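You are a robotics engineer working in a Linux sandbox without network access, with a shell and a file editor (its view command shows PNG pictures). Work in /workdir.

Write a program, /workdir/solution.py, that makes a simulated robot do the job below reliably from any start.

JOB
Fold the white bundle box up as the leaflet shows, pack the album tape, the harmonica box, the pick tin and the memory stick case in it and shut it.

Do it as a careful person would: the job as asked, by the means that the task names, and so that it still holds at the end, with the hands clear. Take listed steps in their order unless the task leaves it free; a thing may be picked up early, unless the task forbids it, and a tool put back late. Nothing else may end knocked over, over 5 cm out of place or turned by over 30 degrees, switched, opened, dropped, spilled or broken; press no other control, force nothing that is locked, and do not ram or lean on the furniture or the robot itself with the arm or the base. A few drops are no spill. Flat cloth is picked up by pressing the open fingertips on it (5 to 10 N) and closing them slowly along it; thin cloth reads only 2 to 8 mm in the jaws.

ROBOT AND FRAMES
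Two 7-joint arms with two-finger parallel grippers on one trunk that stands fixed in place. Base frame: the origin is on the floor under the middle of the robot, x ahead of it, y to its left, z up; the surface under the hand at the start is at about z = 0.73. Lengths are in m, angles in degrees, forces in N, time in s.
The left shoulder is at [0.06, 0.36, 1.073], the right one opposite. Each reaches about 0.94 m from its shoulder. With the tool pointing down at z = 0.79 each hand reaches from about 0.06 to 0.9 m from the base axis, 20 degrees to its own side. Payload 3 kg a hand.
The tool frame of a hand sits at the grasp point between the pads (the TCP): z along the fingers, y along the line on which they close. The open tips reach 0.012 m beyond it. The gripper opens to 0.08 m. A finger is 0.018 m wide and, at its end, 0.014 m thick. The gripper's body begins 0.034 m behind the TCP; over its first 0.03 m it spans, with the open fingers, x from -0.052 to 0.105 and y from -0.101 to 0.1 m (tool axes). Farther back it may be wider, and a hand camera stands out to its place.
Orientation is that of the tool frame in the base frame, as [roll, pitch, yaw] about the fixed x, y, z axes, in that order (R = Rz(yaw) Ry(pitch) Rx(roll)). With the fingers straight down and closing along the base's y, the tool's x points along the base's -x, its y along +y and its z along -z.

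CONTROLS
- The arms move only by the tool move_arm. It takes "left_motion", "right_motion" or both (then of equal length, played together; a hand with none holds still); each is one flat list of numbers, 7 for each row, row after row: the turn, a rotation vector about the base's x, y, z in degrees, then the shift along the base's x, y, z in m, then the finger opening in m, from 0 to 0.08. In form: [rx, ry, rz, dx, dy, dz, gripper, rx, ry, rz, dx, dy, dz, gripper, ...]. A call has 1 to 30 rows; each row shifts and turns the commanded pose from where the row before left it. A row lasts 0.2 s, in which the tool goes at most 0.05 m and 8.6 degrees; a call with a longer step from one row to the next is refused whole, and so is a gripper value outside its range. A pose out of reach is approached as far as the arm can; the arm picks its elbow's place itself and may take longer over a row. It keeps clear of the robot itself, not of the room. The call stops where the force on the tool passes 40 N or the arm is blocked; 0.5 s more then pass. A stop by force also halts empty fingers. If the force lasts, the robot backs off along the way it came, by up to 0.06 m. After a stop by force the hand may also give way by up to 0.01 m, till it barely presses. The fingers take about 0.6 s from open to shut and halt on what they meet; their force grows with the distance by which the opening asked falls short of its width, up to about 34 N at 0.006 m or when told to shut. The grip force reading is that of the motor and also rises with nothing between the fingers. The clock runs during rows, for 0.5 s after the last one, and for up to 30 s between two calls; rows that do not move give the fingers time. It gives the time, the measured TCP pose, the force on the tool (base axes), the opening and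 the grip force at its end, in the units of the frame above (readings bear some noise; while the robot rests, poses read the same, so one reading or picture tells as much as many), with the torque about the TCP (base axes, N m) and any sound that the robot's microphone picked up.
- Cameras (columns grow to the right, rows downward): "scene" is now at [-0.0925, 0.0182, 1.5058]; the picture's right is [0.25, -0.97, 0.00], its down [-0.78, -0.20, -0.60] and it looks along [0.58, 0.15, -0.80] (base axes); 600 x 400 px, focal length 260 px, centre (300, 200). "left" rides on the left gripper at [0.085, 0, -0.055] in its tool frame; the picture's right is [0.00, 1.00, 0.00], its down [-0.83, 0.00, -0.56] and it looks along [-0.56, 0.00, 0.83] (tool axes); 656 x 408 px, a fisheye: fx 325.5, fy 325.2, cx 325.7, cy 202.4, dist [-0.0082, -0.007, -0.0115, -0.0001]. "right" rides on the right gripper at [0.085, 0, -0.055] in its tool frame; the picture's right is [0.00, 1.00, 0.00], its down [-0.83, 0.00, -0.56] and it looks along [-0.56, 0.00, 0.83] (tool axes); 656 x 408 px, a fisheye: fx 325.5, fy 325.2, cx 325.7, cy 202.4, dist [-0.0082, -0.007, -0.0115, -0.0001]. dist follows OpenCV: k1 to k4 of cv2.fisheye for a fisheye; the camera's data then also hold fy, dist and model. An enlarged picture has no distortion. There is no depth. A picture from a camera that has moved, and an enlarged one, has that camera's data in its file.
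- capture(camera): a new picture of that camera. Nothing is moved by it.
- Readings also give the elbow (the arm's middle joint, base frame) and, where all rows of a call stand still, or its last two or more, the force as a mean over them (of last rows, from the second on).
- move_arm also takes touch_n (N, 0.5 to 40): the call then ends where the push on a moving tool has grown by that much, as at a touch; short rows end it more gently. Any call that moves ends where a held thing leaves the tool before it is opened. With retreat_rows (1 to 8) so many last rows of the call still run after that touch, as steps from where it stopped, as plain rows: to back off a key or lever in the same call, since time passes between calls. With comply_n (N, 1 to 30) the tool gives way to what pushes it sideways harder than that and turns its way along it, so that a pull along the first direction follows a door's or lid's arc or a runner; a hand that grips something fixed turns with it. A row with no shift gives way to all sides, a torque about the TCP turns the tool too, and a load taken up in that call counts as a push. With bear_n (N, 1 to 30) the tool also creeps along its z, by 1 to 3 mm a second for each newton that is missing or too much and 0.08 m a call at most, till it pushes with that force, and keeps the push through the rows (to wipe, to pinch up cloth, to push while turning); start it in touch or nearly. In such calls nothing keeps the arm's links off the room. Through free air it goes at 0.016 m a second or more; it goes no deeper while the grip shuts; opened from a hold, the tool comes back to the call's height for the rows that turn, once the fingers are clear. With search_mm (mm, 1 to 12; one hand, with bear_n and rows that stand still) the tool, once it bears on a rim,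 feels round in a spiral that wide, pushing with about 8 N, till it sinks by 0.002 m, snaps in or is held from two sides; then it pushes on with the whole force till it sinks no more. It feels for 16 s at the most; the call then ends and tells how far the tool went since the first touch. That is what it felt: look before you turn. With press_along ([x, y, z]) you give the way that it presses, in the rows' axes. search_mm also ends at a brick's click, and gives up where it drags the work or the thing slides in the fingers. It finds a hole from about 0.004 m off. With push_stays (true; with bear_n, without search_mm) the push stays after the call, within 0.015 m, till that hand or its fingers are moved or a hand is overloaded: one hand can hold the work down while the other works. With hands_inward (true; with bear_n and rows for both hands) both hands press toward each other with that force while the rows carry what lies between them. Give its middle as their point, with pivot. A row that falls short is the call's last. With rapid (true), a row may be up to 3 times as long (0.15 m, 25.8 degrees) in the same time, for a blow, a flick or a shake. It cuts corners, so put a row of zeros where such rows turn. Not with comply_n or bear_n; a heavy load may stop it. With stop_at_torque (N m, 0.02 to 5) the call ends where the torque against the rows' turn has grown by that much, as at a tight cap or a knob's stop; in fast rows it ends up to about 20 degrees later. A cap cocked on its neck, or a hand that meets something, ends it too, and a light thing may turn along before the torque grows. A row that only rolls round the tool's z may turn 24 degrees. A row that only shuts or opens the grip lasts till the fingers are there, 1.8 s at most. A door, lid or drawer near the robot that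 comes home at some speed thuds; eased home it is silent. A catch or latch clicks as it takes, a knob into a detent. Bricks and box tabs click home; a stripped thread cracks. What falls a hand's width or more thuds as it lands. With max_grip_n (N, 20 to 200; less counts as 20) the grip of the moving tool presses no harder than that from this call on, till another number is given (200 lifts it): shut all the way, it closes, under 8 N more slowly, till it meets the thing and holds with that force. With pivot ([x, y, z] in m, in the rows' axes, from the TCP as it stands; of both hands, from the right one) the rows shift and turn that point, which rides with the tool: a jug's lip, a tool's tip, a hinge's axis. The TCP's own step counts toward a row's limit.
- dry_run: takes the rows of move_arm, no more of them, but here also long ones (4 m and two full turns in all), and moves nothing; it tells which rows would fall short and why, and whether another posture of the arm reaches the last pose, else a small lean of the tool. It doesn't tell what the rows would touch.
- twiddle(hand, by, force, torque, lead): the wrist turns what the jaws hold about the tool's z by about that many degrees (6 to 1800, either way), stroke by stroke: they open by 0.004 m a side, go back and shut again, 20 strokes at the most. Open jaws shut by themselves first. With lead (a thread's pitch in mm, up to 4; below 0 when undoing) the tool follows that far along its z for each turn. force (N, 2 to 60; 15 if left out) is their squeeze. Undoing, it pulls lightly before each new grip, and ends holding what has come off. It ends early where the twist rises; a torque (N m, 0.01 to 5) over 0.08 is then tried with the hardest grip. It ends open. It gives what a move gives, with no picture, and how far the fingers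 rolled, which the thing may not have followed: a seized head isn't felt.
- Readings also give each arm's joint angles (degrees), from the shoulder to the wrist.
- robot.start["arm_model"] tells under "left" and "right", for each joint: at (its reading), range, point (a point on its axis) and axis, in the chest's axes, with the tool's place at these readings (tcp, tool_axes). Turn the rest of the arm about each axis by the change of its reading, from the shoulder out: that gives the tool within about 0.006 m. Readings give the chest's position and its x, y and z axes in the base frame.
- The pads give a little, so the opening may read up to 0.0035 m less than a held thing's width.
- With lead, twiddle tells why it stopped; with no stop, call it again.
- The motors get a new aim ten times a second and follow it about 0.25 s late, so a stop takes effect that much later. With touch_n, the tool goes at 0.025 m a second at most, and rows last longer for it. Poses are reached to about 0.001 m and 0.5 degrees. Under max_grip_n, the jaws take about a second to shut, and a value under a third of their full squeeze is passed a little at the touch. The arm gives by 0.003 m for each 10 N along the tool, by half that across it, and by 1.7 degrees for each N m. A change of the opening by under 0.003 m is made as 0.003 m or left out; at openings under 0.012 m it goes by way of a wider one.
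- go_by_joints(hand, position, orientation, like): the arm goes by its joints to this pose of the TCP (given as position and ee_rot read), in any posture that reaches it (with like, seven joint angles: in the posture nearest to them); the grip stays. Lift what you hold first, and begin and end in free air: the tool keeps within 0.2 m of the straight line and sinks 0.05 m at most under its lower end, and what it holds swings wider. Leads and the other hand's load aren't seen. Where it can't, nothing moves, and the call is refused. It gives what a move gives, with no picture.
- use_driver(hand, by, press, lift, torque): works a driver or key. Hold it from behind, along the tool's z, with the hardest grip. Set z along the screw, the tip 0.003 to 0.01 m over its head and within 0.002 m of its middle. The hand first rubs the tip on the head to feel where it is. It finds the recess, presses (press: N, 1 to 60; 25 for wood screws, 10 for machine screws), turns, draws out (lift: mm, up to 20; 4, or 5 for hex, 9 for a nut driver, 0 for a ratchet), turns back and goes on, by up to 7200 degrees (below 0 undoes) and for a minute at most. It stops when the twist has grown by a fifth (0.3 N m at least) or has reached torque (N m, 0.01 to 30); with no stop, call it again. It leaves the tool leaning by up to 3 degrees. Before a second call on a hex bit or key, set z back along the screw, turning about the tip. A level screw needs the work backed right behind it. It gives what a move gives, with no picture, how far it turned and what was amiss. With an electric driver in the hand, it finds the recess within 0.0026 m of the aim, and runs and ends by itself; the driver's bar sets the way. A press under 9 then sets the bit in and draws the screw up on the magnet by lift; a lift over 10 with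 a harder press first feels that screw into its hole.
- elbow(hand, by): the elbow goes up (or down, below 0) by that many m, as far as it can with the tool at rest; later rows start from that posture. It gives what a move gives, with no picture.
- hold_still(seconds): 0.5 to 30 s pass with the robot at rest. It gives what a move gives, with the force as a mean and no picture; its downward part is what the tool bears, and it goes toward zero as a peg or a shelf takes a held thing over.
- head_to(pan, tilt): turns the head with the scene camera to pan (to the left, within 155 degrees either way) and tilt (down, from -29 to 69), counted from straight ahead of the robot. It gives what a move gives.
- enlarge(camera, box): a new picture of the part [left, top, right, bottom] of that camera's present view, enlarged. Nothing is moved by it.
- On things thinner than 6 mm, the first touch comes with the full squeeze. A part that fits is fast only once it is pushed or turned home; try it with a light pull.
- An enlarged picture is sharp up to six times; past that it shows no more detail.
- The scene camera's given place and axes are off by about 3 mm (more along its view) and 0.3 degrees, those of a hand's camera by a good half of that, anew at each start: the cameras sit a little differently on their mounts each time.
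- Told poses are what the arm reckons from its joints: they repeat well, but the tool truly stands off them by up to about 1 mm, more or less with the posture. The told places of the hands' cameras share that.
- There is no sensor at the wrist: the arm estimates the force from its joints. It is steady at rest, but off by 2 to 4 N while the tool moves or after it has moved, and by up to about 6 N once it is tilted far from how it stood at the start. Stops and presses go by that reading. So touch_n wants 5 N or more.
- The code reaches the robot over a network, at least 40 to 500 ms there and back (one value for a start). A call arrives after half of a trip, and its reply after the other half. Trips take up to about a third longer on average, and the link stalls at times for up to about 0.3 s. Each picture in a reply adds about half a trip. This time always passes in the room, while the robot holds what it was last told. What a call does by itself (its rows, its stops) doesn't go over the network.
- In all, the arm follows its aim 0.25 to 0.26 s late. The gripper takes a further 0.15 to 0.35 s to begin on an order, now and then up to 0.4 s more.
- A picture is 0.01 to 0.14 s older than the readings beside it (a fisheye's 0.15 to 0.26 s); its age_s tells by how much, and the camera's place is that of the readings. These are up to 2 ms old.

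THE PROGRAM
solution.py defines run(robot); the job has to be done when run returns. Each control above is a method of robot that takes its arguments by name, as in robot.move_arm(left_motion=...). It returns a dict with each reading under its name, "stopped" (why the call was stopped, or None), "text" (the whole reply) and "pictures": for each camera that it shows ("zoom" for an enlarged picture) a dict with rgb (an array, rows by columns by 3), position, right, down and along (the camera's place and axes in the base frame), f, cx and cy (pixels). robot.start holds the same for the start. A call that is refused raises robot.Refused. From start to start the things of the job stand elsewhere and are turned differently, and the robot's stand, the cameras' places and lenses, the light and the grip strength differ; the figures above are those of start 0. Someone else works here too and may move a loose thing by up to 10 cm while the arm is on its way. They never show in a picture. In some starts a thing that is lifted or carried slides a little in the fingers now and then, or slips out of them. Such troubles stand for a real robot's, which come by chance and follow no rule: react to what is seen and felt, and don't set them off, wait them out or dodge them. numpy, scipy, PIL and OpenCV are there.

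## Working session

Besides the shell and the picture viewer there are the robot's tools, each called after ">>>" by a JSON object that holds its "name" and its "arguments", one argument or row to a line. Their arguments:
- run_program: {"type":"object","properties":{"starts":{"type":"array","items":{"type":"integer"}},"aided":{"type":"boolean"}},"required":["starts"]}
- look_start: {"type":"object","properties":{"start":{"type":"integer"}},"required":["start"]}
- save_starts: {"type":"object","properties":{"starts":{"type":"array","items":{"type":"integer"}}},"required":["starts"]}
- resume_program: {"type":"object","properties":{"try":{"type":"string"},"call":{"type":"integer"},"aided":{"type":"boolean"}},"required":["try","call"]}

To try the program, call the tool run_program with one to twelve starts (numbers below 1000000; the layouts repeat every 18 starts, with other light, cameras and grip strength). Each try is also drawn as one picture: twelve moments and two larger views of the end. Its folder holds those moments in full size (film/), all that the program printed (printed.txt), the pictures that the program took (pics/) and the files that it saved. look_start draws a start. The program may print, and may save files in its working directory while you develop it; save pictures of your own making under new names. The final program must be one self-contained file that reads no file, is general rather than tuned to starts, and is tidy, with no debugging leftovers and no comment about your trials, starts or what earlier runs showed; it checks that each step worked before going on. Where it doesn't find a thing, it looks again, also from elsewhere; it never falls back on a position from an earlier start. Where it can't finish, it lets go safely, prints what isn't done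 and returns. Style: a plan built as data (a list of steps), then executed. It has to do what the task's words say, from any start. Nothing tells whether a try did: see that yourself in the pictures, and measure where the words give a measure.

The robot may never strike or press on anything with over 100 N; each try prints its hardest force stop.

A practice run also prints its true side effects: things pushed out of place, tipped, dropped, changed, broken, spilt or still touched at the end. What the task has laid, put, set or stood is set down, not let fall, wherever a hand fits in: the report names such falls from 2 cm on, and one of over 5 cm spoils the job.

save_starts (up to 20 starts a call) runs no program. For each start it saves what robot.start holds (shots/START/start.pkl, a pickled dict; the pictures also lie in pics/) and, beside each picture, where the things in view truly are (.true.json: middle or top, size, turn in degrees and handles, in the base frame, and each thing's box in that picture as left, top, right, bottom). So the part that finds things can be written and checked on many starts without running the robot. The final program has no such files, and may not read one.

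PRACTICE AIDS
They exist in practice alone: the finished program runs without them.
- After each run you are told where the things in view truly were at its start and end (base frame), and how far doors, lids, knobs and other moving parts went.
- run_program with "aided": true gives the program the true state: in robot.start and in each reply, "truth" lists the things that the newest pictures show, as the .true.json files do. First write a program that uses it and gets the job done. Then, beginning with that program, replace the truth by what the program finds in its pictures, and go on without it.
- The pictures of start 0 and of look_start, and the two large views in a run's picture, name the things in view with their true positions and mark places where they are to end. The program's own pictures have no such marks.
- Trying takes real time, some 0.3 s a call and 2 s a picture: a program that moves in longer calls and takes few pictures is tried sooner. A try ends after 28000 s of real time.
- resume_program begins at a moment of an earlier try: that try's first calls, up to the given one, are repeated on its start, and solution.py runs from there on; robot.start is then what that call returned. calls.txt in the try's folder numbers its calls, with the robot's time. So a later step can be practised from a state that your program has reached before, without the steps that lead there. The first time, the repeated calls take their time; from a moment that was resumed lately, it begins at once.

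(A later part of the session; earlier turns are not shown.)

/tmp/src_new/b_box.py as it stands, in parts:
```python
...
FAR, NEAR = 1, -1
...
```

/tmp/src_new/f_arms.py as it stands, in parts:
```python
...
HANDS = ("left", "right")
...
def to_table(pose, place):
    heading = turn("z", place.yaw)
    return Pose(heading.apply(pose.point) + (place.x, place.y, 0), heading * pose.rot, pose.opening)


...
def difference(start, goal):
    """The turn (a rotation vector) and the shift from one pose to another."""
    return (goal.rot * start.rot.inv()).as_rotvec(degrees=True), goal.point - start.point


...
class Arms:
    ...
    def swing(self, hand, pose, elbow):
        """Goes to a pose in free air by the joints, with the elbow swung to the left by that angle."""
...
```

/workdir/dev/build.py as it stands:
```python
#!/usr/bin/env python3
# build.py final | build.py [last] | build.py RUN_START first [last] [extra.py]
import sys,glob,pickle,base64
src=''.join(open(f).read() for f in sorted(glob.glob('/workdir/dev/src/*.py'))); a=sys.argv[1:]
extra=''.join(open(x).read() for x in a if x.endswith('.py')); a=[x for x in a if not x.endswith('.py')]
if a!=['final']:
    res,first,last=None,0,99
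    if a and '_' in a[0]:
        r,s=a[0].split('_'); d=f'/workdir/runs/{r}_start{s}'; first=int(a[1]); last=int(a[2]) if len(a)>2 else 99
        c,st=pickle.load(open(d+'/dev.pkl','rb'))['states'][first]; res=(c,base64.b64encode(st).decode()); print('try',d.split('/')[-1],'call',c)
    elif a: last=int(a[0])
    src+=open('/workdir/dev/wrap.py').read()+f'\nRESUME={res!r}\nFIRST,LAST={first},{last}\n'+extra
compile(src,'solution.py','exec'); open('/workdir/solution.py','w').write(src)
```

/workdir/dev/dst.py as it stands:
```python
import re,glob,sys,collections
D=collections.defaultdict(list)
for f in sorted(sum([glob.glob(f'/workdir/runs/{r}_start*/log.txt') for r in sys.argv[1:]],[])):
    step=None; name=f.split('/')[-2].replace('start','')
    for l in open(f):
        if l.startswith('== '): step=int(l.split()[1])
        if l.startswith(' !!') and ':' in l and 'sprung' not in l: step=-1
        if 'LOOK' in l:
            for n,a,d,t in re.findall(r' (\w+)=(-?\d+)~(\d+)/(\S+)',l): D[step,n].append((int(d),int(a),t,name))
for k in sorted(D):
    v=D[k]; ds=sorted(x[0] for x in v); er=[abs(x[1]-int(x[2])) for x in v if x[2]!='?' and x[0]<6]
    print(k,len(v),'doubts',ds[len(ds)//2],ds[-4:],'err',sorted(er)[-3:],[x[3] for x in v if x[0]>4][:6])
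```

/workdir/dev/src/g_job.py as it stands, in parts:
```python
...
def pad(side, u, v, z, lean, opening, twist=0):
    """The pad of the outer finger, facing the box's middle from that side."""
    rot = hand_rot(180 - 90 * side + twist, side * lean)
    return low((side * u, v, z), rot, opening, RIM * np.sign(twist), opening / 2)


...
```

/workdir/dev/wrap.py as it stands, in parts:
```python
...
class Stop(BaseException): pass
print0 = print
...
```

>>> {"name": "run_program", "arguments": {
  "starts": [115,112,110,116,114,23],
  "aided": true
}}

```text
start 115: the program ran to its end; ended at 448 s after 226 calls; force stops 0; side effects: none; picture: runs/121_start115/film.png
truly, at the start (base frame, m): white bundle box middle [0.458, 0.266, 0.731], turned -11.0 degrees; album tape middle [0.531, -0.107, 0.773], turned -95.0 degrees; white bundle box inside top [0.458, 0.268, 0.733], turned -11.0 degrees; harmonica box middle [0.441, -0.098, 0.751], turned -95.0 degrees; pick tin middle [0.361, -0.041, 0.748], turned -95.0 degrees; memory stick case middle [0.352, -0.135, 0.747], turned -95.0 degrees; bundle goods board middle [0.436, -0.098, 0.742], turned -95.0 degrees; box leaflet middle [0.748, 0.263, 0.863], turned -91.0 degrees; white bundle box right side middle [0.587, 0.242, 0.731], turned to 0.0 degrees (shut 90.0, open 0.0); white bundle box right back ear middle [0.608, 0.351, 0.731], turned to 0.0 degrees (shut 90.0, open 0.0); white bundle box back wall middle [0.479, 0.377, 0.731], turned to -0.0 degrees (shut 90.0, open 0.0); white bundle box right front ear middle [0.566, 0.131, 0.731], turned to -0.0 degrees (shut 90.0, open 0.0); white bundle box front wall middle [0.437, 0.156, 0.731], turned to -0.0 degrees (shut 90.0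, open 0.0); white bundle box wall top middle [0.431, 0.128, 0.731], turned to -0.0 degrees (shut 90.0, open 0.0); white bundle box right lid wing middle [0.619, 0.462, 0.731], turned to 0.0 degrees (shut 90.0, open 0.0); white bundle box lid middle [0.499, 0.482, 0.731], turned to 0.0 degrees (shut 90.0, open 0.0)
truly, at the end (base frame, m): white bundle box middle [0.503, 0.157, 0.732], turned 24.0 degrees; album tape middle [0.531, -0.107, 0.773], turned -95.0 degrees; white bundle box inside top [0.502, 0.158, 0.733], turned 24.0 degrees; harmonica box middle [0.441, -0.098, 0.751], turned -95.0 degrees; pick tin middle [0.361, -0.041, 0.748], turned -95.0 degrees; memory stick case middle [0.352, -0.135, 0.747], turned -95.0 degrees; white bundle box right lid wing middle [0.504, 0.4, 0.751], turned to 98.1 degrees (shut 90.0, open 0.0); white bundle box left lid wing middle [0.321, 0.32, 0.751], turned to 94.0 degrees (shut 90.0, open 0.0); white bundle box lid middle [0.415, 0.357, 0.731], turned to 0.0 degrees (shut 90.0, open 0.0); white bundle box left back ear middle [0.397, 0.203, 0.757], turned to 85.8 degrees (shut 90.0, open 0.0); white bundle box right back ear middle [0.54, 0.265, 0.757], turned to 88.0 degrees (shut 90.0, open 0.0); white bundle box lid flap middle [0.374, 0.451, 0.732], turned to 0.1 degrees (shut 90.0, open 0.0); white bundle box back wall middle [0.458, 0.259, 0.732], turned to -0.0 degrees (shut 90.0, open 0.0); white bundle box left side middle [0.405, 0.114, 0.757], turned to 90.1 degrees (shut 90.0, open 0.0); white bundle box right side middle [0.6, 0.199, 0.757], turned to 90.3 degrees (shut 90.0, open 0.0); box leaflet middle [0.748, 0.263, 0.863], turned -91.0 degrees
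truly, parts that move: white bundle box right side turns from 90 (shut) to 0 (open) degrees: 0 at the start, 0 to 138.1 on the way, 90.3 at the end; white bundle box right back ear turns from 90 (shut) to 0 (open) degrees: 0 at the start, -5.3 to 163.6 on the way, 88 at the end; white bundle box back wall turns from 90 (shut) to 0 (open) degrees: -0 at the start, -0.1 to 0.6 on the way, -0 at the end; white bundle box right front ear turns from 90 (shut) to 0 (open) degrees: -0 at the start, -5.2 to 172 on the way, 89.6 at the end; white bundle box front wall turns from 90 (shut) to 0 (open) degrees: -0 at the start, -0.1 to 91 on the way, 89.4 at the end; white bundle box wall top turns from 90 (shut) to 0 (open) degrees: -0 at the start, -0 to 97.6 on the way, 88.2 at the end; white bundle box right lid wing turns from 90 (shut) to 0 (open) degrees: 0 at the start, 0 to 166.7 on the way, 98.1 at the end; white bundle box lid turns from 90 (shut) to 0 (open) degrees: 0 at the start, -0.2 to 0.1 on the way, 0 at the end
END ns=90 fs=90 nfe=90 ffe=90 nbe=86 fbe=88 front=89 top=88 inner=91 back=-0 lid=0 nw=94 fw=98 flap=0

start 112: the program ran to its end; ended at 484 s after 258 calls; force stops 0; side effects: none; picture: runs/121_start112/film.png
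truly, at the start (base frame, m): white bundle box middle [0.462, 0.224, 0.731], turned 17.0 degrees; album tape middle [0.536, -0.065, 0.773], turned -78.0 degrees; white bundle box inside top [0.461, 0.226, 0.733], turned 17.0 degrees; harmonica box middle [0.448, -0.083, 0.751], turned -78.0 degrees; pick tin middle [0.354, -0.051, 0.748], turned -78.0 degrees; memory stick case middle [0.373, -0.144, 0.747], turned -78.0 degrees; box leaflet middle [0.741, 0.329, 0.863], turned -90.0 degrees; white bundle box right side middle [0.588, 0.264, 0.731], turned to 0.0 degrees (shut 90.0, open 0.0); white bundle box right back ear middle [0.554, 0.37, 0.731], turned to 0.0 degrees (shut 90.0, open 0.0); white bundle box back wall middle [0.428, 0.331, 0.731], turned to -0.0 degrees (shut 90.0, open 0.0); white bundle box right front ear middle [0.621, 0.156, 0.731], turned to -0.0 degrees (shut 90.0, open 0.0); white bundle box right lid wing middle [0.511, 0.473, 0.731], turned to 0.0 degrees (shut 90.0, open 0.0); white bundle box front wall middle [0.495, 0.117, 0.731], turned to -0.0 degrees (shut 90.0, open 0.0); white bundle box lid middle [0.396, 0.433, 0.731], turned to 0.0 degrees (shut 90.0, open 0.0); white bundle box wall top middle [0.504, 0.089, 0.731], turned to -0.0 degrees (shut 90.0, open 0.0); bundle goods board middle [0.443, -0.084, 0.742], turned -78.0 degrees
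truly, at the end (base frame, m): white bundle box middle [0.506, 0.181, 0.732], turned 25.0 degrees; album tape middle [0.536, -0.065, 0.773], turned -78.0 degrees; white bundle box inside top [0.505, 0.183, 0.733], turned 25.0 degrees; harmonica box middle [0.448, -0.083, 0.751], turned -78.0 degrees; pick tin middle [0.354, -0.051, 0.748], turned -78.0 degrees; white bundle box right lid wing middle [0.503, 0.425, 0.751], turned to 99.5 degrees (shut 90.0, open 0.0); white bundle box left lid wing middle [0.322, 0.342, 0.751], turned to 94.9 degrees (shut 90.0, open 0.0); white bundle box lid middle [0.414, 0.38, 0.731], turned to 0.0 degrees (shut 90.0, open 0.0); white bundle box left back ear middle [0.399, 0.226, 0.757], turned to 85.3 degrees (shut 90.0, open 0.0); white bundle box right back ear middle [0.541, 0.291, 0.757], turned to 87.0 degrees (shut 90.0, open 0.0); white bundle box lid flap middle [0.372, 0.474, 0.732], turned to 0.2 degrees (shut 90.0, open 0.0); white bundle box back wall middle [0.459, 0.283, 0.732], turned to -0.0 degrees (shut 90.0, open 0.0); box leaflet middle [0.741, 0.329, 0.863], turned -90.0 degrees; white bundle box left side middle [0.409, 0.137, 0.757], turned to 89.8 degrees (shut 90.0, open 0.0); white bundle box right side middle [0.603, 0.225, 0.757], turned to 89.6 degrees (shut 90.0, open 0.0); white bundle box right front ear middle [0.611, 0.137, 0.757], turned to 89.6 degrees (shut 90.0, open 0.0)
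truly, parts that move: white bundle box right side turns from 90 (shut) to 0 (open) degrees: 0 at the start, 0 to 138.4 on the way, 89.6 at the end; white bundle box right back ear turns from 90 (shut) to 0 (open) degrees: 0 at the start, -5.9 to 162.8 on the way, 87 at the end; white bundle box back wall turns from 90 (shut) to 0 (open) degrees: -0 at the start, -0.2 to 1.2 on the way, -0 at the end; white bundle box right front ear turns from 90 (shut) to 0 (open) degrees: -0 at the start, -5.7 to 172 on the way, 89.6 at the end; white bundle box right lid wing turns from 90 (shut) to 0 (open) degrees: 0 at the start, 0 to 169.4 on the way, 99.5 at the end; white bundle box front wall turns from 90 (shut) to 0 (open) degrees: -0 at the start, -0.1 to 91.1 on the way, 89.4 at the end; white bundle box lid turns from 90 (shut) to 0 (open) degrees: 0 at the start, -0.1 to 0.2 on the way, 0 at the end; white bundle box wall top turns from 90 (shut) to 0 (open) degrees: -0 at the start, -0 to 97.1 on the way, 89.2 at the end
 ! start the near side's crease: the card has sprung back
5 TROUBLE at call 83
 ! raise the sides: a hand does not get there
END ns=90 fs=90 nfe=90 ffe=90 nbe=85 fbe=87 front=89 top=89 inner=90 back=-0 lid=0 nw=95 fw=100 flap=0

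start 110: the program ran to its end; ended at 454 s after 226 calls; force stops 0; side effects: none; picture: runs/121_start110/film.png
truly, at the start (base frame, m): white bundle box middle [0.523, 0.122, 0.731], turned -2.0 degrees; album tape middle [0.591, -0.292, 0.773], turned -99.0 degrees; white bundle box inside top [0.523, 0.124, 0.733], turned -2.0 degrees; harmonica box middle [0.502, -0.277, 0.751], turned -99.0 degrees; pick tin middle [0.426, -0.214, 0.748], turned -99.0 degrees; memory stick case middle [0.411, -0.308, 0.747], turned -99.0 degrees; white bundle box front wall middle [0.519, 0.01, 0.731], turned to -0.0 degrees (shut 90.0, open 0.0); white bundle box wall top middle [0.518, -0.019, 0.731], turned to -0.0 degrees (shut 90.0, open 0.0); white bundle box left front ear middle [0.387, 0.014, 0.731], turned to -0.0 degrees (shut 90.0, open 0.0); white bundle box inner wall middle [0.517, -0.048, 0.731], turned to -0.0 degrees (shut 90.0, open 0.0); white bundle box left side middle [0.391, 0.127, 0.731], turned to 0.0 degrees (shut 90.0, open 0.0); bundle goods board middle [0.497, -0.276, 0.742], turned -99.0 degrees; white bundle box right front ear middle [0.651, 0.004, 0.731], turned to -0.0 degrees (shut 90.0, open 0.0); white bundle box back wall middle [0.528, 0.234, 0.731], turned to -0.0 degrees (shut 90.0, open 0.0); white bundle box right side middle [0.655, 0.117, 0.731], turned to 0.0 degrees (shut 90.0, open 0.0); white bundle box left back ear middle [0.396, 0.238, 0.731], turned to 0.0 degrees (shut 90.0, open 0.0)
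truly, at the end (base frame, m): white bundle box middle [0.539, -0.002, 0.731], turned 35.0 degrees; album tape middle [0.591, -0.292, 0.773], turned -99.0 degrees; white bundle box inside top [0.538, -0.001, 0.733], turned 35.0 degrees; harmonica box middle [0.502, -0.277, 0.751], turned -99.0 degrees; pick tin middle [0.426, -0.214, 0.748], turned -99.0 degrees; memory stick case middle [0.411, -0.308, 0.747], turned -99.0 degrees; white bundle box right lid wing middle [0.493, 0.237, 0.751], turned to 98.5 degrees (shut 90.0, open 0.0); white bundle box left lid wing middle [0.33, 0.123, 0.751], turned to 96.3 degrees (shut 90.0, open 0.0); white bundle box lid middle [0.414, 0.178, 0.731], turned to -0.0 degrees (shut 90.0, open 0.0); white bundle box left back ear middle [0.426, 0.023, 0.757], turned to 85.6 degrees (shut 90.0, open 0.0); white bundle box right back ear middle [0.555, 0.112, 0.758], turned to 87.4 degrees (shut 90.0, open 0.0); white bundle box lid flap middle [0.355, 0.262, 0.732], turned to 0.2 degrees (shut 90.0, open 0.0); white bundle box back wall middle [0.475, 0.09, 0.731], turned to 0.0 degrees (shut 90.0, open 0.0); white bundle box left side middle [0.451, -0.063, 0.757], turned to 90.0 degrees (shut 90.0, open 0.0); white bundle box right side middle [0.627, 0.059, 0.757], turned to 89.0 degrees (shut 90.0, open 0.0); white bundle box right front ear middle [0.65, -0.026, 0.758], turned to 89.6 degrees (shut 90.0, open 0.0)
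truly, parts that move: white bundle box front wall turns from 90 (shut) to 0 (open) degrees: -0 at the start, -0.1 to 91 on the way, 89.5 at the end; white bundle box wall top turns from 90 (shut) to 0 (open) degrees: -0 at the start, -0 to 91.8 on the way, 85.8 at the end; white bundle box left front ear turns from 90 (shut) to 0 (open) degrees: -0 at the start, -13.4 to 172 on the way, 89.6 at the end; white bundle box inner wall turns from 90 (shut) to 0 (open) degrees: -0 at the start, -0 to 111.2 on the way, 93.4 at the end; white bundle box left side turns from 90 (shut) to 0 (open) degrees: 0 at the start, 0 to 142.4 on the way, 90 at the end; white bundle box right front ear turns from 90 (shut) to 0 (open) degrees: -0 at the start, -5.6 to 172 on the way, 89.6 at the end; white bundle box back wall turns from 90 (shut) to 0 (open) degrees: -0 at the start, -0.1 to 1.4 on the way, 0 at the end; white bundle box right side turns from 90 (shut) to 0 (open) degrees: 0 at the start, 0 to 138.3 on the way, 89 at the end
END ns=90 fs=89 nfe=90 ffe=90 nbe=86 fbe=87 front=90 top=86 inner=93 back=0 lid=-0 nw=96 fw=98 flap=0

start 116: the program ran to its end; ended at 408 s after 239 calls; force stops 0; side effects: none; picture: runs/121_start116/film.png
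truly, at the start (base frame, m): white bundle box middle [0.561, 0.267, 0.731], turned -2.0 degrees; album tape middle [0.572, -0.175, 0.773], turned -173.0 degrees; white bundle box inside top [0.562, 0.269, 0.733], turned -2.0 degrees; harmonica box middle [0.561, -0.085, 0.751], turned -173.0 degrees; pick tin middle [0.599, 0.005, 0.748], turned -173.0 degrees; memory stick case middle [0.505, -0.007, 0.747], turned -173.0 degrees; bundle goods board middle [0.56, -0.08, 0.742], turned -173.0 degrees; white bundle box front wall middle [0.558, 0.155, 0.731], turned to -0.0 degrees (shut 90.0, open 0.0); white bundle box left side middle [0.429, 0.271, 0.731], turned to 0.0 degrees (shut 90.0, open 0.0); white bundle box wall top middle [0.557, 0.126, 0.731], turned to -0.0 degrees (shut 90.0, open 0.0); white bundle box back wall middle [0.565, 0.379, 0.731], turned to -0.0 degrees (shut 90.0, open 0.0); white bundle box right side middle [0.694, 0.263, 0.731], turned to 0.0 degrees (shut 90.0, open 0.0); white bundle box left front ear middle [0.426, 0.158, 0.731], turned to -0.0 degrees (shut 90.0, open 0.0); white bundle box inner wall middle [0.556, 0.097, 0.731], turned to -0.0 degrees (shut 90.0, open 0.0); white bundle box right front ear middle [0.69, 0.15, 0.731], turned to -0.0 degrees (shut 90.0, open 0.0); white bundle box left back ear middle [0.433, 0.383, 0.731], turned to 0.0 degrees (shut 90.0, open 0.0)
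truly, at the end (base frame, m): white bundle box middle [0.61, 0.23, 0.732], turned 41.0 degrees; white bundle box inside top [0.609, 0.231, 0.733], turned 41.0 degrees; memory stick case middle [0.505, -0.007, 0.747], turned -173.0 degrees; white bundle box right lid wing middle [0.538, 0.463, 0.751], turned to 98.0 degrees (shut 90.0, open 0.0); white bundle box left lid wing middle [0.386, 0.33, 0.751], turned to 89.2 degrees (shut 90.0, open 0.0); white bundle box lid middle [0.465, 0.395, 0.731], turned to 0.0 degrees (shut 90.0, open 0.0); white bundle box right back ear middle [0.613, 0.345, 0.757], turned to 87.1 degrees (shut 90.0, open 0.0); white bundle box left back ear middle [0.495, 0.243, 0.757], turned to 84.8 degrees (shut 90.0, open 0.0); white bundle box lid flap middle [0.398, 0.472, 0.732], turned to 0.1 degrees (shut 90.0, open 0.0); white bundle box back wall middle [0.536, 0.314, 0.732], turned to -0.0 degrees (shut 90.0, open 0.0); white bundle box right side middle [0.69, 0.3, 0.757], turned to 89.3 degrees (shut 90.0, open 0.0); white bundle box left side middle [0.53, 0.16, 0.757], turned to 90.1 degrees (shut 90.0, open 0.0); white bundle box right front ear middle [0.723, 0.218, 0.757], turned to 89.6 degrees (shut 90.0, open 0.0); white bundle box wall top middle [0.665, 0.167, 0.783], turned to 84.6 degrees (shut 90.0, open 0.0); white bundle box inner wall middle [0.662, 0.17, 0.758], turned to 94.6 degrees (shut 90.0, open 0.0); white bundle box front wall middle [0.667, 0.165, 0.757], turned to 89.5 degrees (shut 90.0, open 0.0)
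truly, parts that move: white bundle box front wall turns from 90 (shut) to 0 (open) degrees: -0 at the start, -0.1 to 91.1 on the way, 89.5 at the end; white bundle box left side turns from 90 (shut) to 0 (open) degrees: 0 at the start, -0.1 to 142.1 on the way, 90.1 at the end; white bundle box wall top turns from 90 (shut) to 0 (open) degrees: -0 at the start, -0 to 86.5 on the way, 84.6 at the end; white bundle box back wall turns from 90 (shut) to 0 (open) degrees: -0 at the start, -0 to 1.5 on the way, -0 at the end; white bundle box right side turns from 90 (shut) to 0 (open) degrees: 0 at the start, 0 to 136.4 on the way, 89.3 at the end; white bundle box left front ear turns from 90 (shut) to 0 (open) degrees: -0 at the start, -12.6 to 172 on the way, 89.6 at the end; white bundle box inner wall turns from 90 (shut) to 0 (open) degrees: -0 at the start, -0 to 120.4 on the way, 94.6 at the end; white bundle box right front ear turns from 90 (shut) to 0 (open) degrees: -0 at the start, -2.7 to 172 on the way, 89.6 at the end
END ns=90 fs=89 nfe=90 ffe=90 nbe=85 fbe=87 front=90 top=85 inner=95 back=-0 lid=0 nw=89 fw=98 flap=0

start 114: the program ran to its end; ended at 398 s after 228 calls; force stops 1, the hardest at 40 N; side effects: none; picture: runs/121_start114/film.png
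truly, at the start (base frame, m): white bundle box middle [0.495, 0.185, 0.731], turned 13.0 degrees; album tape middle [0.592, -0.144, 0.773], turned -86.0 degrees; white bundle box inside top [0.495, 0.187, 0.733], turned 13.0 degrees; harmonica box middle [0.502, -0.151, 0.751], turned -86.0 degrees; pick tin middle [0.413, -0.107, 0.748], turned -86.0 degrees; memory stick case middle [0.42, -0.202, 0.747], turned -86.0 degrees; white bundle box front wall middle [0.52, 0.076, 0.731], turned to -0.0 degrees (shut 90.0, open 0.0); white bundle box left side middle [0.366, 0.157, 0.731], turned to 0.0 degrees (shut 90.0, open 0.0); white bundle box back wall middle [0.471, 0.295, 0.731], turned to -0.0 degrees (shut 90.0, open 0.0); white bundle box wall top middle [0.526, 0.048, 0.731], turned to -0.0 degrees (shut 90.0, open 0.0); white bundle box right side middle [0.624, 0.214, 0.731], turned to 0.0 degrees (shut 90.0, open 0.0); white bundle box inner wall middle [0.532, 0.02, 0.731], turned to -0.0 degrees (shut 90.0, open 0.0); white bundle box left front ear middle [0.391, 0.047, 0.731], turned to -0.0 degrees (shut 90.0, open 0.0); white bundle box right front ear middle [0.649, 0.104, 0.731], turned to -0.0 degrees (shut 90.0, open 0.0); white bundle box left back ear middle [0.342, 0.266, 0.731], turned to 0.0 degrees (shut 90.0, open 0.0); white bundle box right back ear middle [0.6, 0.323, 0.731], turned to 0.0 degrees (shut 90.0, open 0.0)
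truly, at the end (base frame, m): white bundle box middle [0.555, 0.115, 0.731], turned 37.0 degrees; album tape middle [0.592, -0.144, 0.773], turned -86.0 degrees; white bundle box inside top [0.554, 0.116, 0.733], turned 37.0 degrees; harmonica box middle [0.502, -0.151, 0.751], turned -86.0 degrees; pick tin middle [0.413, -0.107, 0.748], turned -86.0 degrees; memory stick case middle [0.42, -0.202, 0.747], turned -86.0 degrees; white bundle box right lid wing middle [0.499, 0.352, 0.751], turned to 97.6 degrees (shut 90.0, open 0.0); white bundle box left lid wing middle [0.34, 0.231, 0.751], turned to 92.9 degrees (shut 90.0, open 0.0); white bundle box lid middle [0.422, 0.29, 0.731], turned to -0.0 degrees (shut 90.0, open 0.0); white bundle box left back ear middle [0.441, 0.137, 0.757], turned to 84.3 degrees (shut 90.0, open 0.0); white bundle box right back ear middle [0.566, 0.23, 0.757], turned to 86.7 degrees (shut 90.0, open 0.0); white bundle box lid flap middle [0.36, 0.371, 0.732], turned to 0.2 degrees (shut 90.0, open 0.0); white bundle box back wall middle [0.487, 0.204, 0.731], turned to 0.0 degrees (shut 90.0, open 0.0); white bundle box right side middle [0.64, 0.18, 0.757], turned to 89.9 degrees (shut 90.0, open 0.0); white bundle box left side middle [0.471, 0.051, 0.757], turned to 91.0 degrees (shut 90.0, open 0.0); white bundle box right front ear middle [0.667, 0.095, 0.757], turned to 89.6 degrees (shut 90.0, open 0.0)
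truly, parts that move: white bundle box front wall turns from 90 (shut) to 0 (open) degrees: -0 at the start, -0.1 to 90.9 on the way, 89.5 at the end; white bundle box left side turns from 90 (shut) to 0 (open) degrees: 0 at the start, 0 to 141.8 on the way, 91 at the end; white bundle box back wall turns from 90 (shut) to 0 (open) degrees: -0 at the start, -0.5 to 1.9 on the way, 0 at the end; white bundle box wall top turns from 90 (shut) to 0 (open) degrees: -0 at the start, -0 to 92.3 on the way, 86.3 at the end; white bundle box right side turns from 90 (shut) to 0 (open) degrees: 0 at the start, 0 to 136.4 on the way, 89.9 at the end; white bundle box inner wall turns from 90 (shut) to 0 (open) degrees: -0 at the start, -0 to 107.1 on the way, 92.9 at the end; white bundle box left front ear turns from 90 (shut) to 0 (open) degrees: -0 at the start, -12.1 to 172 on the way, 89.6 at the end; white bundle box right front ear turns from 90 (shut) to 0 (open) degrees: -0 at the start, -2.8 to 170 on the way, 89.6 at the end
END ns=91 fs=90 nfe=90 ffe=90 nbe=84 fbe=87 front=90 top=86 inner=93 back=0 lid=-0 nw=93 fw=98 flap=0

start 23: the program ran to its end; ended at 432 s after 220 calls; force stops 0; side effects: none; picture: runs/121_start23/film.png
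truly, at the start (base frame, m): white bundle box middle [0.489, 0.069, 0.731], turned 6.0 degrees; album tape middle [0.409, -0.286, 0.773], turned 107.0 degrees; white bundle box inside top [0.489, 0.07, 0.733], turned 6.0 degrees; harmonica box middle [0.496, -0.26, 0.751], turned 107.0 degrees; pick tin middle [0.591, -0.283, 0.748], turned 107.0 degrees; memory stick case middle [0.564, -0.192, 0.747], turned 107.0 degrees; bundle goods board middle [0.5, -0.258, 0.742], turned 107.0 degrees; white bundle box left side middle [0.358, 0.054, 0.731], turned to 0.0 degrees (shut 90.0, open 0.0); white bundle box left front ear middle [0.37, -0.058, 0.731], turned to -0.0 degrees (shut 90.0, open 0.0); white bundle box left back ear middle [0.346, 0.165, 0.731], turned to 0.0 degrees (shut 90.0, open 0.0); white bundle box front wall middle [0.501, -0.043, 0.731], turned to -0.0 degrees (shut 90.0, open 0.0); white bundle box back wall middle [0.477, 0.18, 0.731], turned to -0.0 degrees (shut 90.0, open 0.0); white bundle box wall top middle [0.505, -0.072, 0.731], turned to -0.0 degrees (shut 90.0, open 0.0); white bundle box inner wall middle [0.508, -0.1, 0.731], turned to -0.0 degrees (shut 90.0, open 0.0); white bundle box right side middle [0.62, 0.083, 0.731], turned to 0.0 degrees (shut 90.0, open 0.0); white bundle box left lid wing middle [0.344, 0.277, 0.731], turned to 0.0 degrees (shut 90.0, open 0.0)
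truly, at the end (base frame, m): white bundle box middle [0.527, 0.032, 0.731], turned 34.0 degrees; album tape middle [0.409, -0.286, 0.773], turned 107.0 degrees; white bundle box inside top [0.526, 0.034, 0.733], turned 34.0 degrees; harmonica box middle [0.496, -0.26, 0.751], turned 107.0 degrees; pick tin middle [0.591, -0.283, 0.748], turned 107.0 degrees; memory stick case middle [0.564, -0.192, 0.747], turned 107.0 degrees; white bundle box right lid wing middle [0.485, 0.272, 0.751], turned to 101.4 degrees (shut 90.0, open 0.0); white bundle box left lid wing middle [0.32, 0.162, 0.751], turned to 94.3 degrees (shut 90.0, open 0.0); white bundle box lid middle [0.405, 0.215, 0.731], turned to -0.0 degrees (shut 90.0, open 0.0); white bundle box left back ear middle [0.414, 0.061, 0.757], turned to 84.4 degrees (shut 90.0, open 0.0); white bundle box right back ear middle [0.545, 0.145, 0.757], turned to 88.6 degrees (shut 90.0, open 0.0); white bundle box lid flap middle [0.348, 0.3, 0.732], turned to 0.2 degrees (shut 90.0, open 0.0); white bundle box back wall middle [0.464, 0.126, 0.731], turned to 0.0 degrees (shut 90.0, open 0.0); white bundle box right side middle [0.615, 0.091, 0.757], turned to 89.8 degrees (shut 90.0, open 0.0); white bundle box left side middle [0.438, -0.027, 0.757], turned to 89.9 degrees (shut 90.0, open 0.0); white bundle box right front ear middle [0.637, 0.006, 0.757], turned to 89.6 degrees (shut 90.0, open 0.0)
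truly, parts that move: white bundle box left side turns from 90 (shut) to 0 (open) degrees: 0 at the start, 0 to 142.5 on the way, 89.9 at the end; white bundle box left front ear turns from 90 (shut) to 0 (open) degrees: -0 at the start, -13.6 to 172 on the way, 89.6 at the end; white bundle box left back ear turns from 90 (shut) to 0 (open) degrees: 0 at the start, -13.8 to 158.1 on the way, 84.4 at the end; white bundle box front wall turns from 90 (shut) to 0 (open) degrees: -0 at the start, -0.1 to 91.1 on the way, 89.4 at the end; white bundle box back wall turns from 90 (shut) to 0 (open) degrees: -0 at the start, -0.1 to 0.7 on the way, 0 at the end; white bundle box wall top turns from 90 (shut) to 0 (open) degrees: -0 at the start, -0 to 89.5 on the way, 88.7 at the end; white bundle box inner wall turns from 90 (shut) to 0 (open) degrees: -0 at the start, -0 to 111.4 on the way, 90.5 at the end; white bundle box right side turns from 90 (shut) to 0 (open) degrees: 0 at the start, 0 to 138.7 on the way, 89.8 at the end
END ns=90 fs=90 nfe=90 ffe=90 nbe=84 fbe=89 front=89 top=89 inner=90 back=0 lid=-0 nw=94 fw=101 flap=0
```

```bash
cd /workdir/dev; python3 dst.py 121; awk '/== 5 /,/== 6 /' ../runs/121_start112/log.txt | cut -c1-175 | head -44; awk '/== 17 /,/== 18 /' ../runs/121_start116/log.txt | cut -c1-175; grep -B4 -A1 stopped ../runs/121_start114/log.txt | cut -c1-200
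```

```text
(-1, 'fs') 1 doubts 1 [1] err [] []
(-1, 'ns') 1 doubts 1 [1] err [2] []
(4, 'fs') 6 doubts 2 [1, 2, 2, 3] err [1, 1, 1] []
(5, 'ns') 6 doubts 3 [2, 3, 3, 3] err [2, 2, 5] []
(7, 'fs') 6 doubts 1 [0, 1, 1, 1] err [1, 1, 2] []
(8, 'ns') 6 doubts 0 [0, 0, 0, 0] err [2, 2, 2] []
(10, 'nbe') 6 doubts 1 [1, 1, 1, 1] err [2, 2, 3] []
(10, 'ns') 6 doubts 1 [1, 1, 1, 2] err [1, 1, 2] []
(11, 'fbe') 6 doubts 2 [2, 2, 2, 2] err [1, 1, 1] []
(11, 'fs') 6 doubts 1 [1, 1, 1, 1] err [1, 3, 3] []
(12, 'fs') 6 doubts 1 [1, 1, 1, 1] err [0, 1, 1] []
(12, 'ns') 6 doubts 1 [1, 1, 1, 1] err [0, 1, 1] []
(13, 'nfe') 6 doubts 1 [1, 1, 2, 2] err [1, 1, 1] []
(13, 'ns') 6 doubts 1 [1, 1, 1, 1] err [1, 1, 1] []
(14, 'ffe') 6 doubts 1 [1, 1, 1, 2] err [0, 1, 1] []
(14, 'fs') 6 doubts 1 [1, 1, 1, 1] err [0, 1, 1] []
(15, 'front') 6 doubts 1 [1, 1, 2, 2] err [1, 1, 1] []
(15, 'inner') 6 doubts 3 [3, 3, 3, 3] err [1, 4, 5] []
(17, 'front') 6 doubts 1 [1, 1, 2, 2] err [2, 4, 5] []
(21, 'fw') 6 doubts 1 [1, 1, 1, 2] err [1, 1, 1] []
(22, 'nw') 6 doubts 2 [2, 2, 2, 3] err [0, 1, 1] []
(24, 'fw') 6 doubts 1 [1, 1, 1, 1] err [0, 1, 2] []
(25, 'nw') 6 doubts 1 [1, 1, 1, 1] err [2, 2, 3] []
== 5 start the near side's crease (call 54)
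   55 move t74.3 l p[135.4  71.8  44. ] f[0.5 0.8 0.4] g79.9/0 r p[-132.8   49.4   45.1] f[ 0.6 -0.8  0.4] g75.8/0 
   56 move t75.6 l p[133.9  72.2  19.5] f[ 1.  -0.2  0.4] g79.9/0 r p[-131.3   50.3   20.8] f[0.2 0.3 0.4] g75.8/0 
   57 move t76.9 l p[125.9  72.3  15.5] f[0.5 0.6 0.1] g79.9/0 r p[-123.7   49.6   16.5] f[-1.2  0.2  0.7] g75.8/0 
   58 move t78.2 l p[126.2  72.3  14.5] f[-0.6  0.8  3.6] g79.9/0 r p[-123.9   49.8   15.4] f[-1.5 -1.2  4.7] g75.8/1 
   59 move t79.7 l p[120.   72.2  14.7] f[3.1 0.1 4.7] g79.7/0 r p[-120.7   50.7   15.2] f[-9.8 -3.8  5.7] g77.5/4 
   60 move t81.4 l p[119.7  72.2  14.5] f[11.9  0.2 15.2] g79.7/0 r p[-120.4   50.6   15.1] f[-12.   -2.3   5.8] g78.0/5 
   61 move t83.5 l p[119.8  72.3  14.5] f[12.2  0.1 14.9] g79.7/0 r p[-119.3   50.    22.9] f[-15.4  -1.1  -2.3] g79.0/7 
   62 move t85.2 l p[120.5  72.6  14.5] f[14.1  0.7 14.1] g79.7/0 r p[-117.2   50.7   28.6] f[-19.1  -1.9  -1.1] g79.7/10 
   63 move t86.8 l p[120.7  72.8  14.7] f[14.7  2.6 14.2] g79.7/0 r p[-116.6   51.1   29.8] f[-18.9  -2.6   0.5] g79.7/9 
   64 move t88.5 l p[120.8  72.8  14.7] f[14.9  2.5 14.2] g79.7/0 r p[-116.6   51.2   29.8] f[-18.8  -2.    0.4] g79.7/10 
   STRAY 64 right False [-17.3   0.3 -11.8] 19
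   65 move t90.6 l p[116.7  72.1  14.5] f[ 6.6 -0.1  8.8] g79.9/0 r p[-124.1   49.7   21.2] f[-0.9  0.1  1.1] g76.3/1 
   STRAY 65 right True [ -6.2  -0.6 -11.4] 1
   66 move t92.0 l p[116.6  72.1  14.9] f[ 6.2  0.8 10.6] g79.9/0 r p[-122.2   50.6   31.8] f[-8.  -1.2 -1.9] g77.5/4 
   67 move t93.3 l p[118.9  72.   14.5] f[0.5 0.2 3.8] g79.9/0 r p[-120.3   50.7   34.1] f[-0.2  0.1 -0.2] g75.8/0 
   68 move t95.0 l p[135.8  73.1  22. ] f[ 0.4 -0.5 -0.7] g79.9/0 r p[-132.8   49.7   29. ] f[ 1.7 -0.3  1.5] g75.8/0 
   69 move t96.0 l p[135.7  72.2  53.9] f[-0.  -0.7 -1.1] g79.9/0 r p[-133.2   50.6   56.7] f[ 0.5  0.3 -0.1] g75.8/0 
   70 move t98.1 l p[135.8  71.9  53.8] f[ 0.3 -0.6 -0.2] g79.9/0 r p[-136.5 -125.3   63.7] f[-0.2  1.3  0.1] g60.0/0 
   LOOK n127-0 d0.3 0s 73 err -0.0 0.5 yaw 2.8/3 ns=4~3/4
 !! start the near side's crease: the card has sprung back
   74 move t101.5 l p[136.4  72.3  44.2] f[ 0.2 -0.6 -0.2] g79.9/0 r p[-132.4   49.5   47. ] f[-0.3 -1.   0. ] g75.8/0 
   75 move t102.8 l p[134.   72.6  18.4] f[-0.1  0.1  0.8] g79.9/0 r p[-130.9   49.6   21.7] f[0.6 0.3 1.5] g75.8/0 
   76 move t104.1 l p[126.4  72.6  15.5] f[0.  0.2 0.3] g79.9/0 r p[-123.6   49.5   18.6] f[ 0.1 -0.4 -0.2] g75.8/0 
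   77 move t105.4 l p[126.5  72.7  14.5] f[-0.1  0.4  3.3] g79.9/0 r p[-122.4   50.    15.3] f[ 0.4 -0.1  2.2] g75.8/0 
   78 move t106.8 l p[120.4  73.1  14.7] f[4.6 0.4 4.8] g79.7/0 r p[-120.3   49.9   15.4] f[-9.7 -1.1  4.4] g77.5/4 
   79 move t108.5 l p[120.8  73.1  14.4] f[12.3  1.8 14.5] g79.7/0 r p[-119.1   49.7   15.2] f[-11.9  -0.3   2.7] g78.0/6 
   80 move t110.7 l p[120.9  73.1  14.4] f[12.7  1.7 14.2] g79.7/0 r p[-117.    49.9   24.3] f[-14.9  -1.   -0.6] g78.7/7 
   81 move t112.3 l p[120.9  72.6  14.4] f[13.3  1.5 14. ] g79.7/0 r p[-114.3   50.    30.7] f[-16.3  -1.2   1.5] g79.2/8 
   82 move t114.0 l p[121.   72.6  14.4] f[13.4  1.5 13.9] g79.7/0 r p[-114.2   50.    31. ] f[-16.1  -1.3   2. ] g79.2/8 
   STRAY 82 right False [-13.7  -0.7  -5.5] 16
   83 move t115.8 l p[121.   72.6  14.4] f[13.5  1.5 13.9] g79.7/0 r p[-114.1   50.    31.1] f[-16.1  -1.3   2.2] g79.2/8 
   STRAY 83 right True [-18.6  -0.9 -10.5] 16
 @ ['take_step:1621', 'take_step:1488', 'start_crease:1004', 'move:649'] a hand does not get there
 !! raise the sides: a hand does not get there
   84 move t117.1 l p[121.   72.6  14.5] f[13.4  1.5 14. ] g79.7/0 r p[-113.4   50.    31.2] f[-14.3  -0.5   1.6] g80.2/1 right hand out of reach, approached as far as the arm
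   85 move t117.9 l p[122.1  72.6  15.4] f[3.7 0.3 2.8] g79.9/0 r p[-114.9   49.5   29.8] f[-2.8  0.5 -0.1] g79.9/0 stopped in row 1 (left hand): the arm was blocked (hand on 
   86 move t121.8 l p[122.9  72.5 188.6] f[ 0.6 -0.3 -1. ] g79.9/0 r p[-113.4   50.    31. ] f[ 0.5 -0.4  0.2] g79.9/0 
   87 move t125.1 l p[123.   72.5 188.5] f[ 0.4 -0.1 -1.2] g79.9/0 r p[-64.3  48.2 160.2] f[-0.4  0.3 -1.5] g79.9/0 right hand out of reach, approached as far as the arm can: 
   88 move t127.0 l p[123.1  72.6 190.1] f[0.3 0.4 0.4] g79.9/0 r p[-66.1  47.4 176.9] f[-0.3  0.  -0.7] g79.9/0 right hand out of reach, approached as far as the arm can: row
   89 go_b t133.9 l p[ 70.1 250.3 250.2] f[ 0.3  0.1 -0.7] g79.9/0 r p[-66.1  47.4 176.7] f[ 0.8  0.5 -0.4] g79.9/0 
   90 move t135.4 l p[ 70.2 250.3 250.2] f[ 1.   0.5 -0.3] g60.0/0 r p[-66.2  48.3 189.7] f[-0.  -0.1 -0.7] g79.9/0 
   91 go_b t138.0 l p[ 70.2 250.1 250.2] f[ 0.8 -0.3  1. ] g60.0/0 r p[ -30.3 -130.2  210.4] f[-0.3  0.1 -1.1] g79.9/0 
   92 move t139.4 l p[ 70.2 250.2 250.2] f[ 0.8 -0.3  1. ] g60.0/0 r p[ -29.4 -129.9  210.3] f[-0.3  0.  -1.1] g60.0/0 
== 17 lock its tabs (call 141)
   142 move t240.9 l p[-8.3 84.9 16.9] f[-1.1 -1.8  1.1] g29.6/0 r p[  1.5 -75.9  23.4] f[-1.5 -1.3  2.5] g17.2/3 stopped in row 4 (right hand): the held thing left the tool; 
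   143 move t242.1 l p[-8.3 84.7 16.1] f[-1.3  5.  19. ] g29.6/0 r p[  2.4 -78.   23.6] f[ 2.1 -7.7  2.2] g18.0/7 
   144 move t243.9 l p[-8.4 84.  16.1] f[-1.7  3.9 19.5] g29.6/0 r p[  1.4 -83.   24.5] f[ 3.3 -0.8 -0.5] g10.0/14 
   145 move t245.5 l p[-8.6 82.  15.9] f[-1.8 -0.9 20.2] g29.6/0 r p[ -0.7 -85.6  24.8] f[ 2.5  5.8 -0.1] g11.6/37 
   146 move t247.3 l p[-8.6 81.6 15.9] f[-1.7 -2.2 20.3] g29.6/0 r p[ -1.  -86.3  24.7] f[ 0.8  7.1 -0.8] g14.4/37 
   147 move t249.5 l p[-8.5 81.6 15.9] f[-1.  -2.  19.7] g29.6/0 r p[ -0.7 -86.   24.8] f[-1.9 -0.8 -0.2] g11.6/37 
   148 move t251.1 l p[-8.5 81.6 15.9] f[-1.  -2.  19.8] g29.6/0 r p[ -0.5 -85.7  25. ] f[-1.   1.3 -0.8] g9.6/35 
   149 move t252.5 l p[-8.4 81.8 15.9] f[-0.6 -1.8 19.4] g29.6/0 r p[  0.  -85.4  25. ] f[-2.2 -0.9  0.4] g8.8/32 
   150 move t254.4 l p[-8.3 81.8 15.9] f[-0.7 -1.5 19.5] g29.6/0 r p[  1.4 -85.1  23. ] f[1.6 2.8 0.7] g10.4/1 
   151 move t257.6 l p[-8.3 81.9 15.9] f[ 0.6 -0.8 17.8] g29.6/0 r p[  1.5 -83.5  20.2] f[-6.8 -9.8 22.5] g12.0/4 
   152 move t260.2 l p[-8.3 82.1 15.9] f[-0.4 -0.8 19.5] g29.6/0 r p[  1.7 -84.6  23.2] f[ 0.3 -3.7 -0.7] g9.2/19 
   153 move t262.0 l p[-8.6 80.8 16. ] f[-1.1 -3.3 20.1] g29.6/0 r p[ -0.5 -86.3  21.8] f[ 3.   5.4 -6. ] g9.6/37 
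   154 move t263.6 l p[-8.6 80.7 16. ] f[-1.  -3.9 19.9] g29.6/0 r p[ -0.7 -86.8  21.6] f[ 1.   5.  -5.5] g11.6/37 
   155 move t265.4 l p[-8.6 80.5 16. ] f[-1.  -4.4 20.3] g29.6/0 r p[ -1.1 -87.1  22. ] f[ 1.5  8.2 -5.8] g14.0/37 
   156 move t267.6 l p[-8.5 80.7 15.9] f[-0.3 -3.8 19.7] g29.6/0 r p[  0.  -86.8  23.5] f[-1.5 -0.5 -4.5] g12.0/37 
   157 move t269.2 l p[-8.4 81.  15.9] f[-0.4 -3.1 19.5] g29.6/0 r p[  0.2 -86.1  23.7] f[ 0.5 -1.5 -3.4] g9.6/37 
   158 move t270.6 l p[-8.4 81.2 15.9] f[ 0.1 -2.4 19.1] g29.6/0 r p[  0.7 -85.3  25.6] f[-0.7 -2.9 -2.4] g8.8/37 
   159 move t272.5 l p[-8.4 81.3 15.9] f[-0.  -2.3 19.1] g29.6/0 r p[  1.1 -84.9  23. ] f[1.1 1.3 0.6] g10.8/2 
   160 move t275.6 l p[-8.6 81.7 16. ] f[ 1.2 -1.3 17.4] g29.6/0 r p[  2.1 -83.7  18.9] f[-4.7 -8.3 19.6] g12.4/1 heard: click, click
   161 move t278.4 l p[-8.7 81.8 16.1] f[-0.6 -1.1 19.6] g29.6/0 r p[  1.7 -84.8  22.9] f[ 3.  -0.1 -2.7] g9.6/18 
   162 move t280.4 l p[-8.7 81.8 16. ] f[-0.5 -1.6 18.9] g29.6/0 r p[  0.3 -84.5  22. ] f[ 0.7 -0.3 -0.3] g11.2/0 
   163 move t282.8 l p[-8.7 81.8 16. ] f[ 0.8 -1.  17.8] g29.6/0 r p[  1.  -83.4  18.7] f[-6.2 -9.1 18.3] g12.8/5 
   164 hold t287.3 l p[-8.7 81.9 16. ] f[ 0.8 -0.8 17.8] g29.6/0 r p[  1.2 -83.3  18.7] f[-5.5 -8.5 18. ] g12.8/5 
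   165 move t289.9 l p[-8.7 81.9 16. ] f[-0.6 -0.9 19.3] g29.6/0 r p[  0.8 -84.  102.2] f[ 0.7  0.2 -1.6] g29.6/0 
   166 move t292.3 l p[ -0.3  81.7 135.2] f[-2.6 -0.2 -2.4] g29.6/0 r p[  0.8 -83.8 102.1] f[ 0.1  0.1 -1.1] g29.6/0 
   167 move t295.4 l p[ 60.3 162.  162.7] f[-2.4 -0.4 -0.6] g29.6/0 r p[-106.   -25.8  130.6] f[ 0.3 -0.  -1. ] g29.6/0 
   LOOK n239-0 d0.2 0s 170 err -0.5 -0.3 yaw 0.4/0 front=91~1/90
== 18 bring the lid within reach (call 170)
== 16 fold the front wall over (call 137)
   138 move t235.8 l p[-0.9 80.7 16.2] f[-1.4  4.1 20.5] g29.9/0 r p[   1.2 -196.1   63.1] f[0.5 1.8 1.2] g0.0/31 
   139 move t239.1 l p[-0.9 80.7 16.2] f[-1.4  4.8 20.1] g29.9/0 r p[   2.  -121.    78.5] f[ 2.3 -2.1 -0.7] g19.4/0 
   140 move t243.0 l p[-0.8 80.7 16.2] f[-1.2  4.3 20.1] g29.9/0 r p[  2.  -74.9  61.9] f[1.2 0.4 4.8] g42.0/0 
   141 move t247.2 l p[-0.7 80.5 16.7] f[-0.4  2.   2.3] g29.9/0 r p[  1.2 -76.3  26.3] f[-0.3  1.   1.8] g27.8/2 stopped in row 16 (right hand): the held thing left the tool; the commanded pose is no
   142 move t248.4 l p[-0.6 80.5 16.2] f[ 1.   3.  21.1] g29.9/0 r p[  1.5 -76.3  24.7] f[1.9 0.8 3.5] g27.3/2 
== 17 lock its tabs (call 142)
   143 move t249.9 l p[-0.7 80.8 16.2] f[ 0.8  4.3 20.6] g29.9/0 r p[  1.3 -78.   24.8] f[-1.3 -8.7  6.6] g20.6/19 
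   144 move t252.3 l p[-0.8 81.4 16.1] f[ 0.2  6.9 21. ] g29.9/0 r p[  1.2 -82.4  25.8] f[ 2.  -4.6  3.3] g12.8/12 
   145 move t253.7 l p[-0.8 79.6 17.4] f[-0.7  0.1  2.5] g29.9/0 r p[  0.5 -84.8  25.4] f[ 0.7 -0.   3.2] g10.7/40 stopped in row 4 (left hand): the force on the tool passed its limit at 40 N (the rea
   146 move t255.1 l p[-0.9 79.7 16.2] f[-0.5  1.  23.1] g29.9/0 r p[  0.5 -84.8  25.5] f[ 1.   3.2 -1.8] g11.9/40 
```

```bash
cd /workdir/dev; cat > x_dry.py <<'E'
def take_step0(job, step):
    arms=job.arms; edge=157.5
    def dry(tag, bv=50, hv=50, bl=3.5, hl=1.5, tw=-20, op=76, btw=0):
        def pads(u,z): return {'right':pad(NEAR,u,bv,z,bl,op,btw),'left':pad(FAR,edge-6,hv,0,hl,80,tw)}
        seq=[pads(edge+11,20),pads(edge-6,0),pads(edge-14,15),pads(edge-18,21),pads(edge-22,27)]; m={}
        for h in HANDS:
            path=[arms.told[h]]+[to_table(s[h],arms.place) for s in seq]
            m[h+'_motion']=(np.array([np.r_[np.concatenate(difference(a,b)),b.opening] for a,b in zip(path,path[1:])])/(1,1,1,1000,1000,1000,1000)).ravel().tolist()
        t=job.robot.robot.dry_run(**m)['text']; print0(tag, [(h[0],r,s,'arm' if 'other arm' in w else w[:20]) for h,r,w,s in re.findall(r'(left|right)?[^.]*?row (\d+): ([^;]*); short by ([\d.]+)',t) if h or 1] or t[:60] if 'short' not in t else re.findall(r'row \d+|short by [\d.]+|left|right',t))
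        return t
    for el in (17,27,37):
        arms.swing('left',pad(FAR,edge+13,50,60,3.5,76),el); print0('elbow',el,job.arms.reading['left_elbow'],job.arms.reading['left_joint angles'])
        t=dry('base')
        if el==17: print0(t[:400])
        dry('bv30',bv=30); dry('hv70',hv=70); dry('hl6',hl=6); dry('op60',op=60); dry('bl7',bl=7); dry('bv20hv60',bv=20,hv=60)
    raise Stop()
E
python3 build.py 121_112 5 5 x_dry.py
```

```text
try 121_start112 call 54
```

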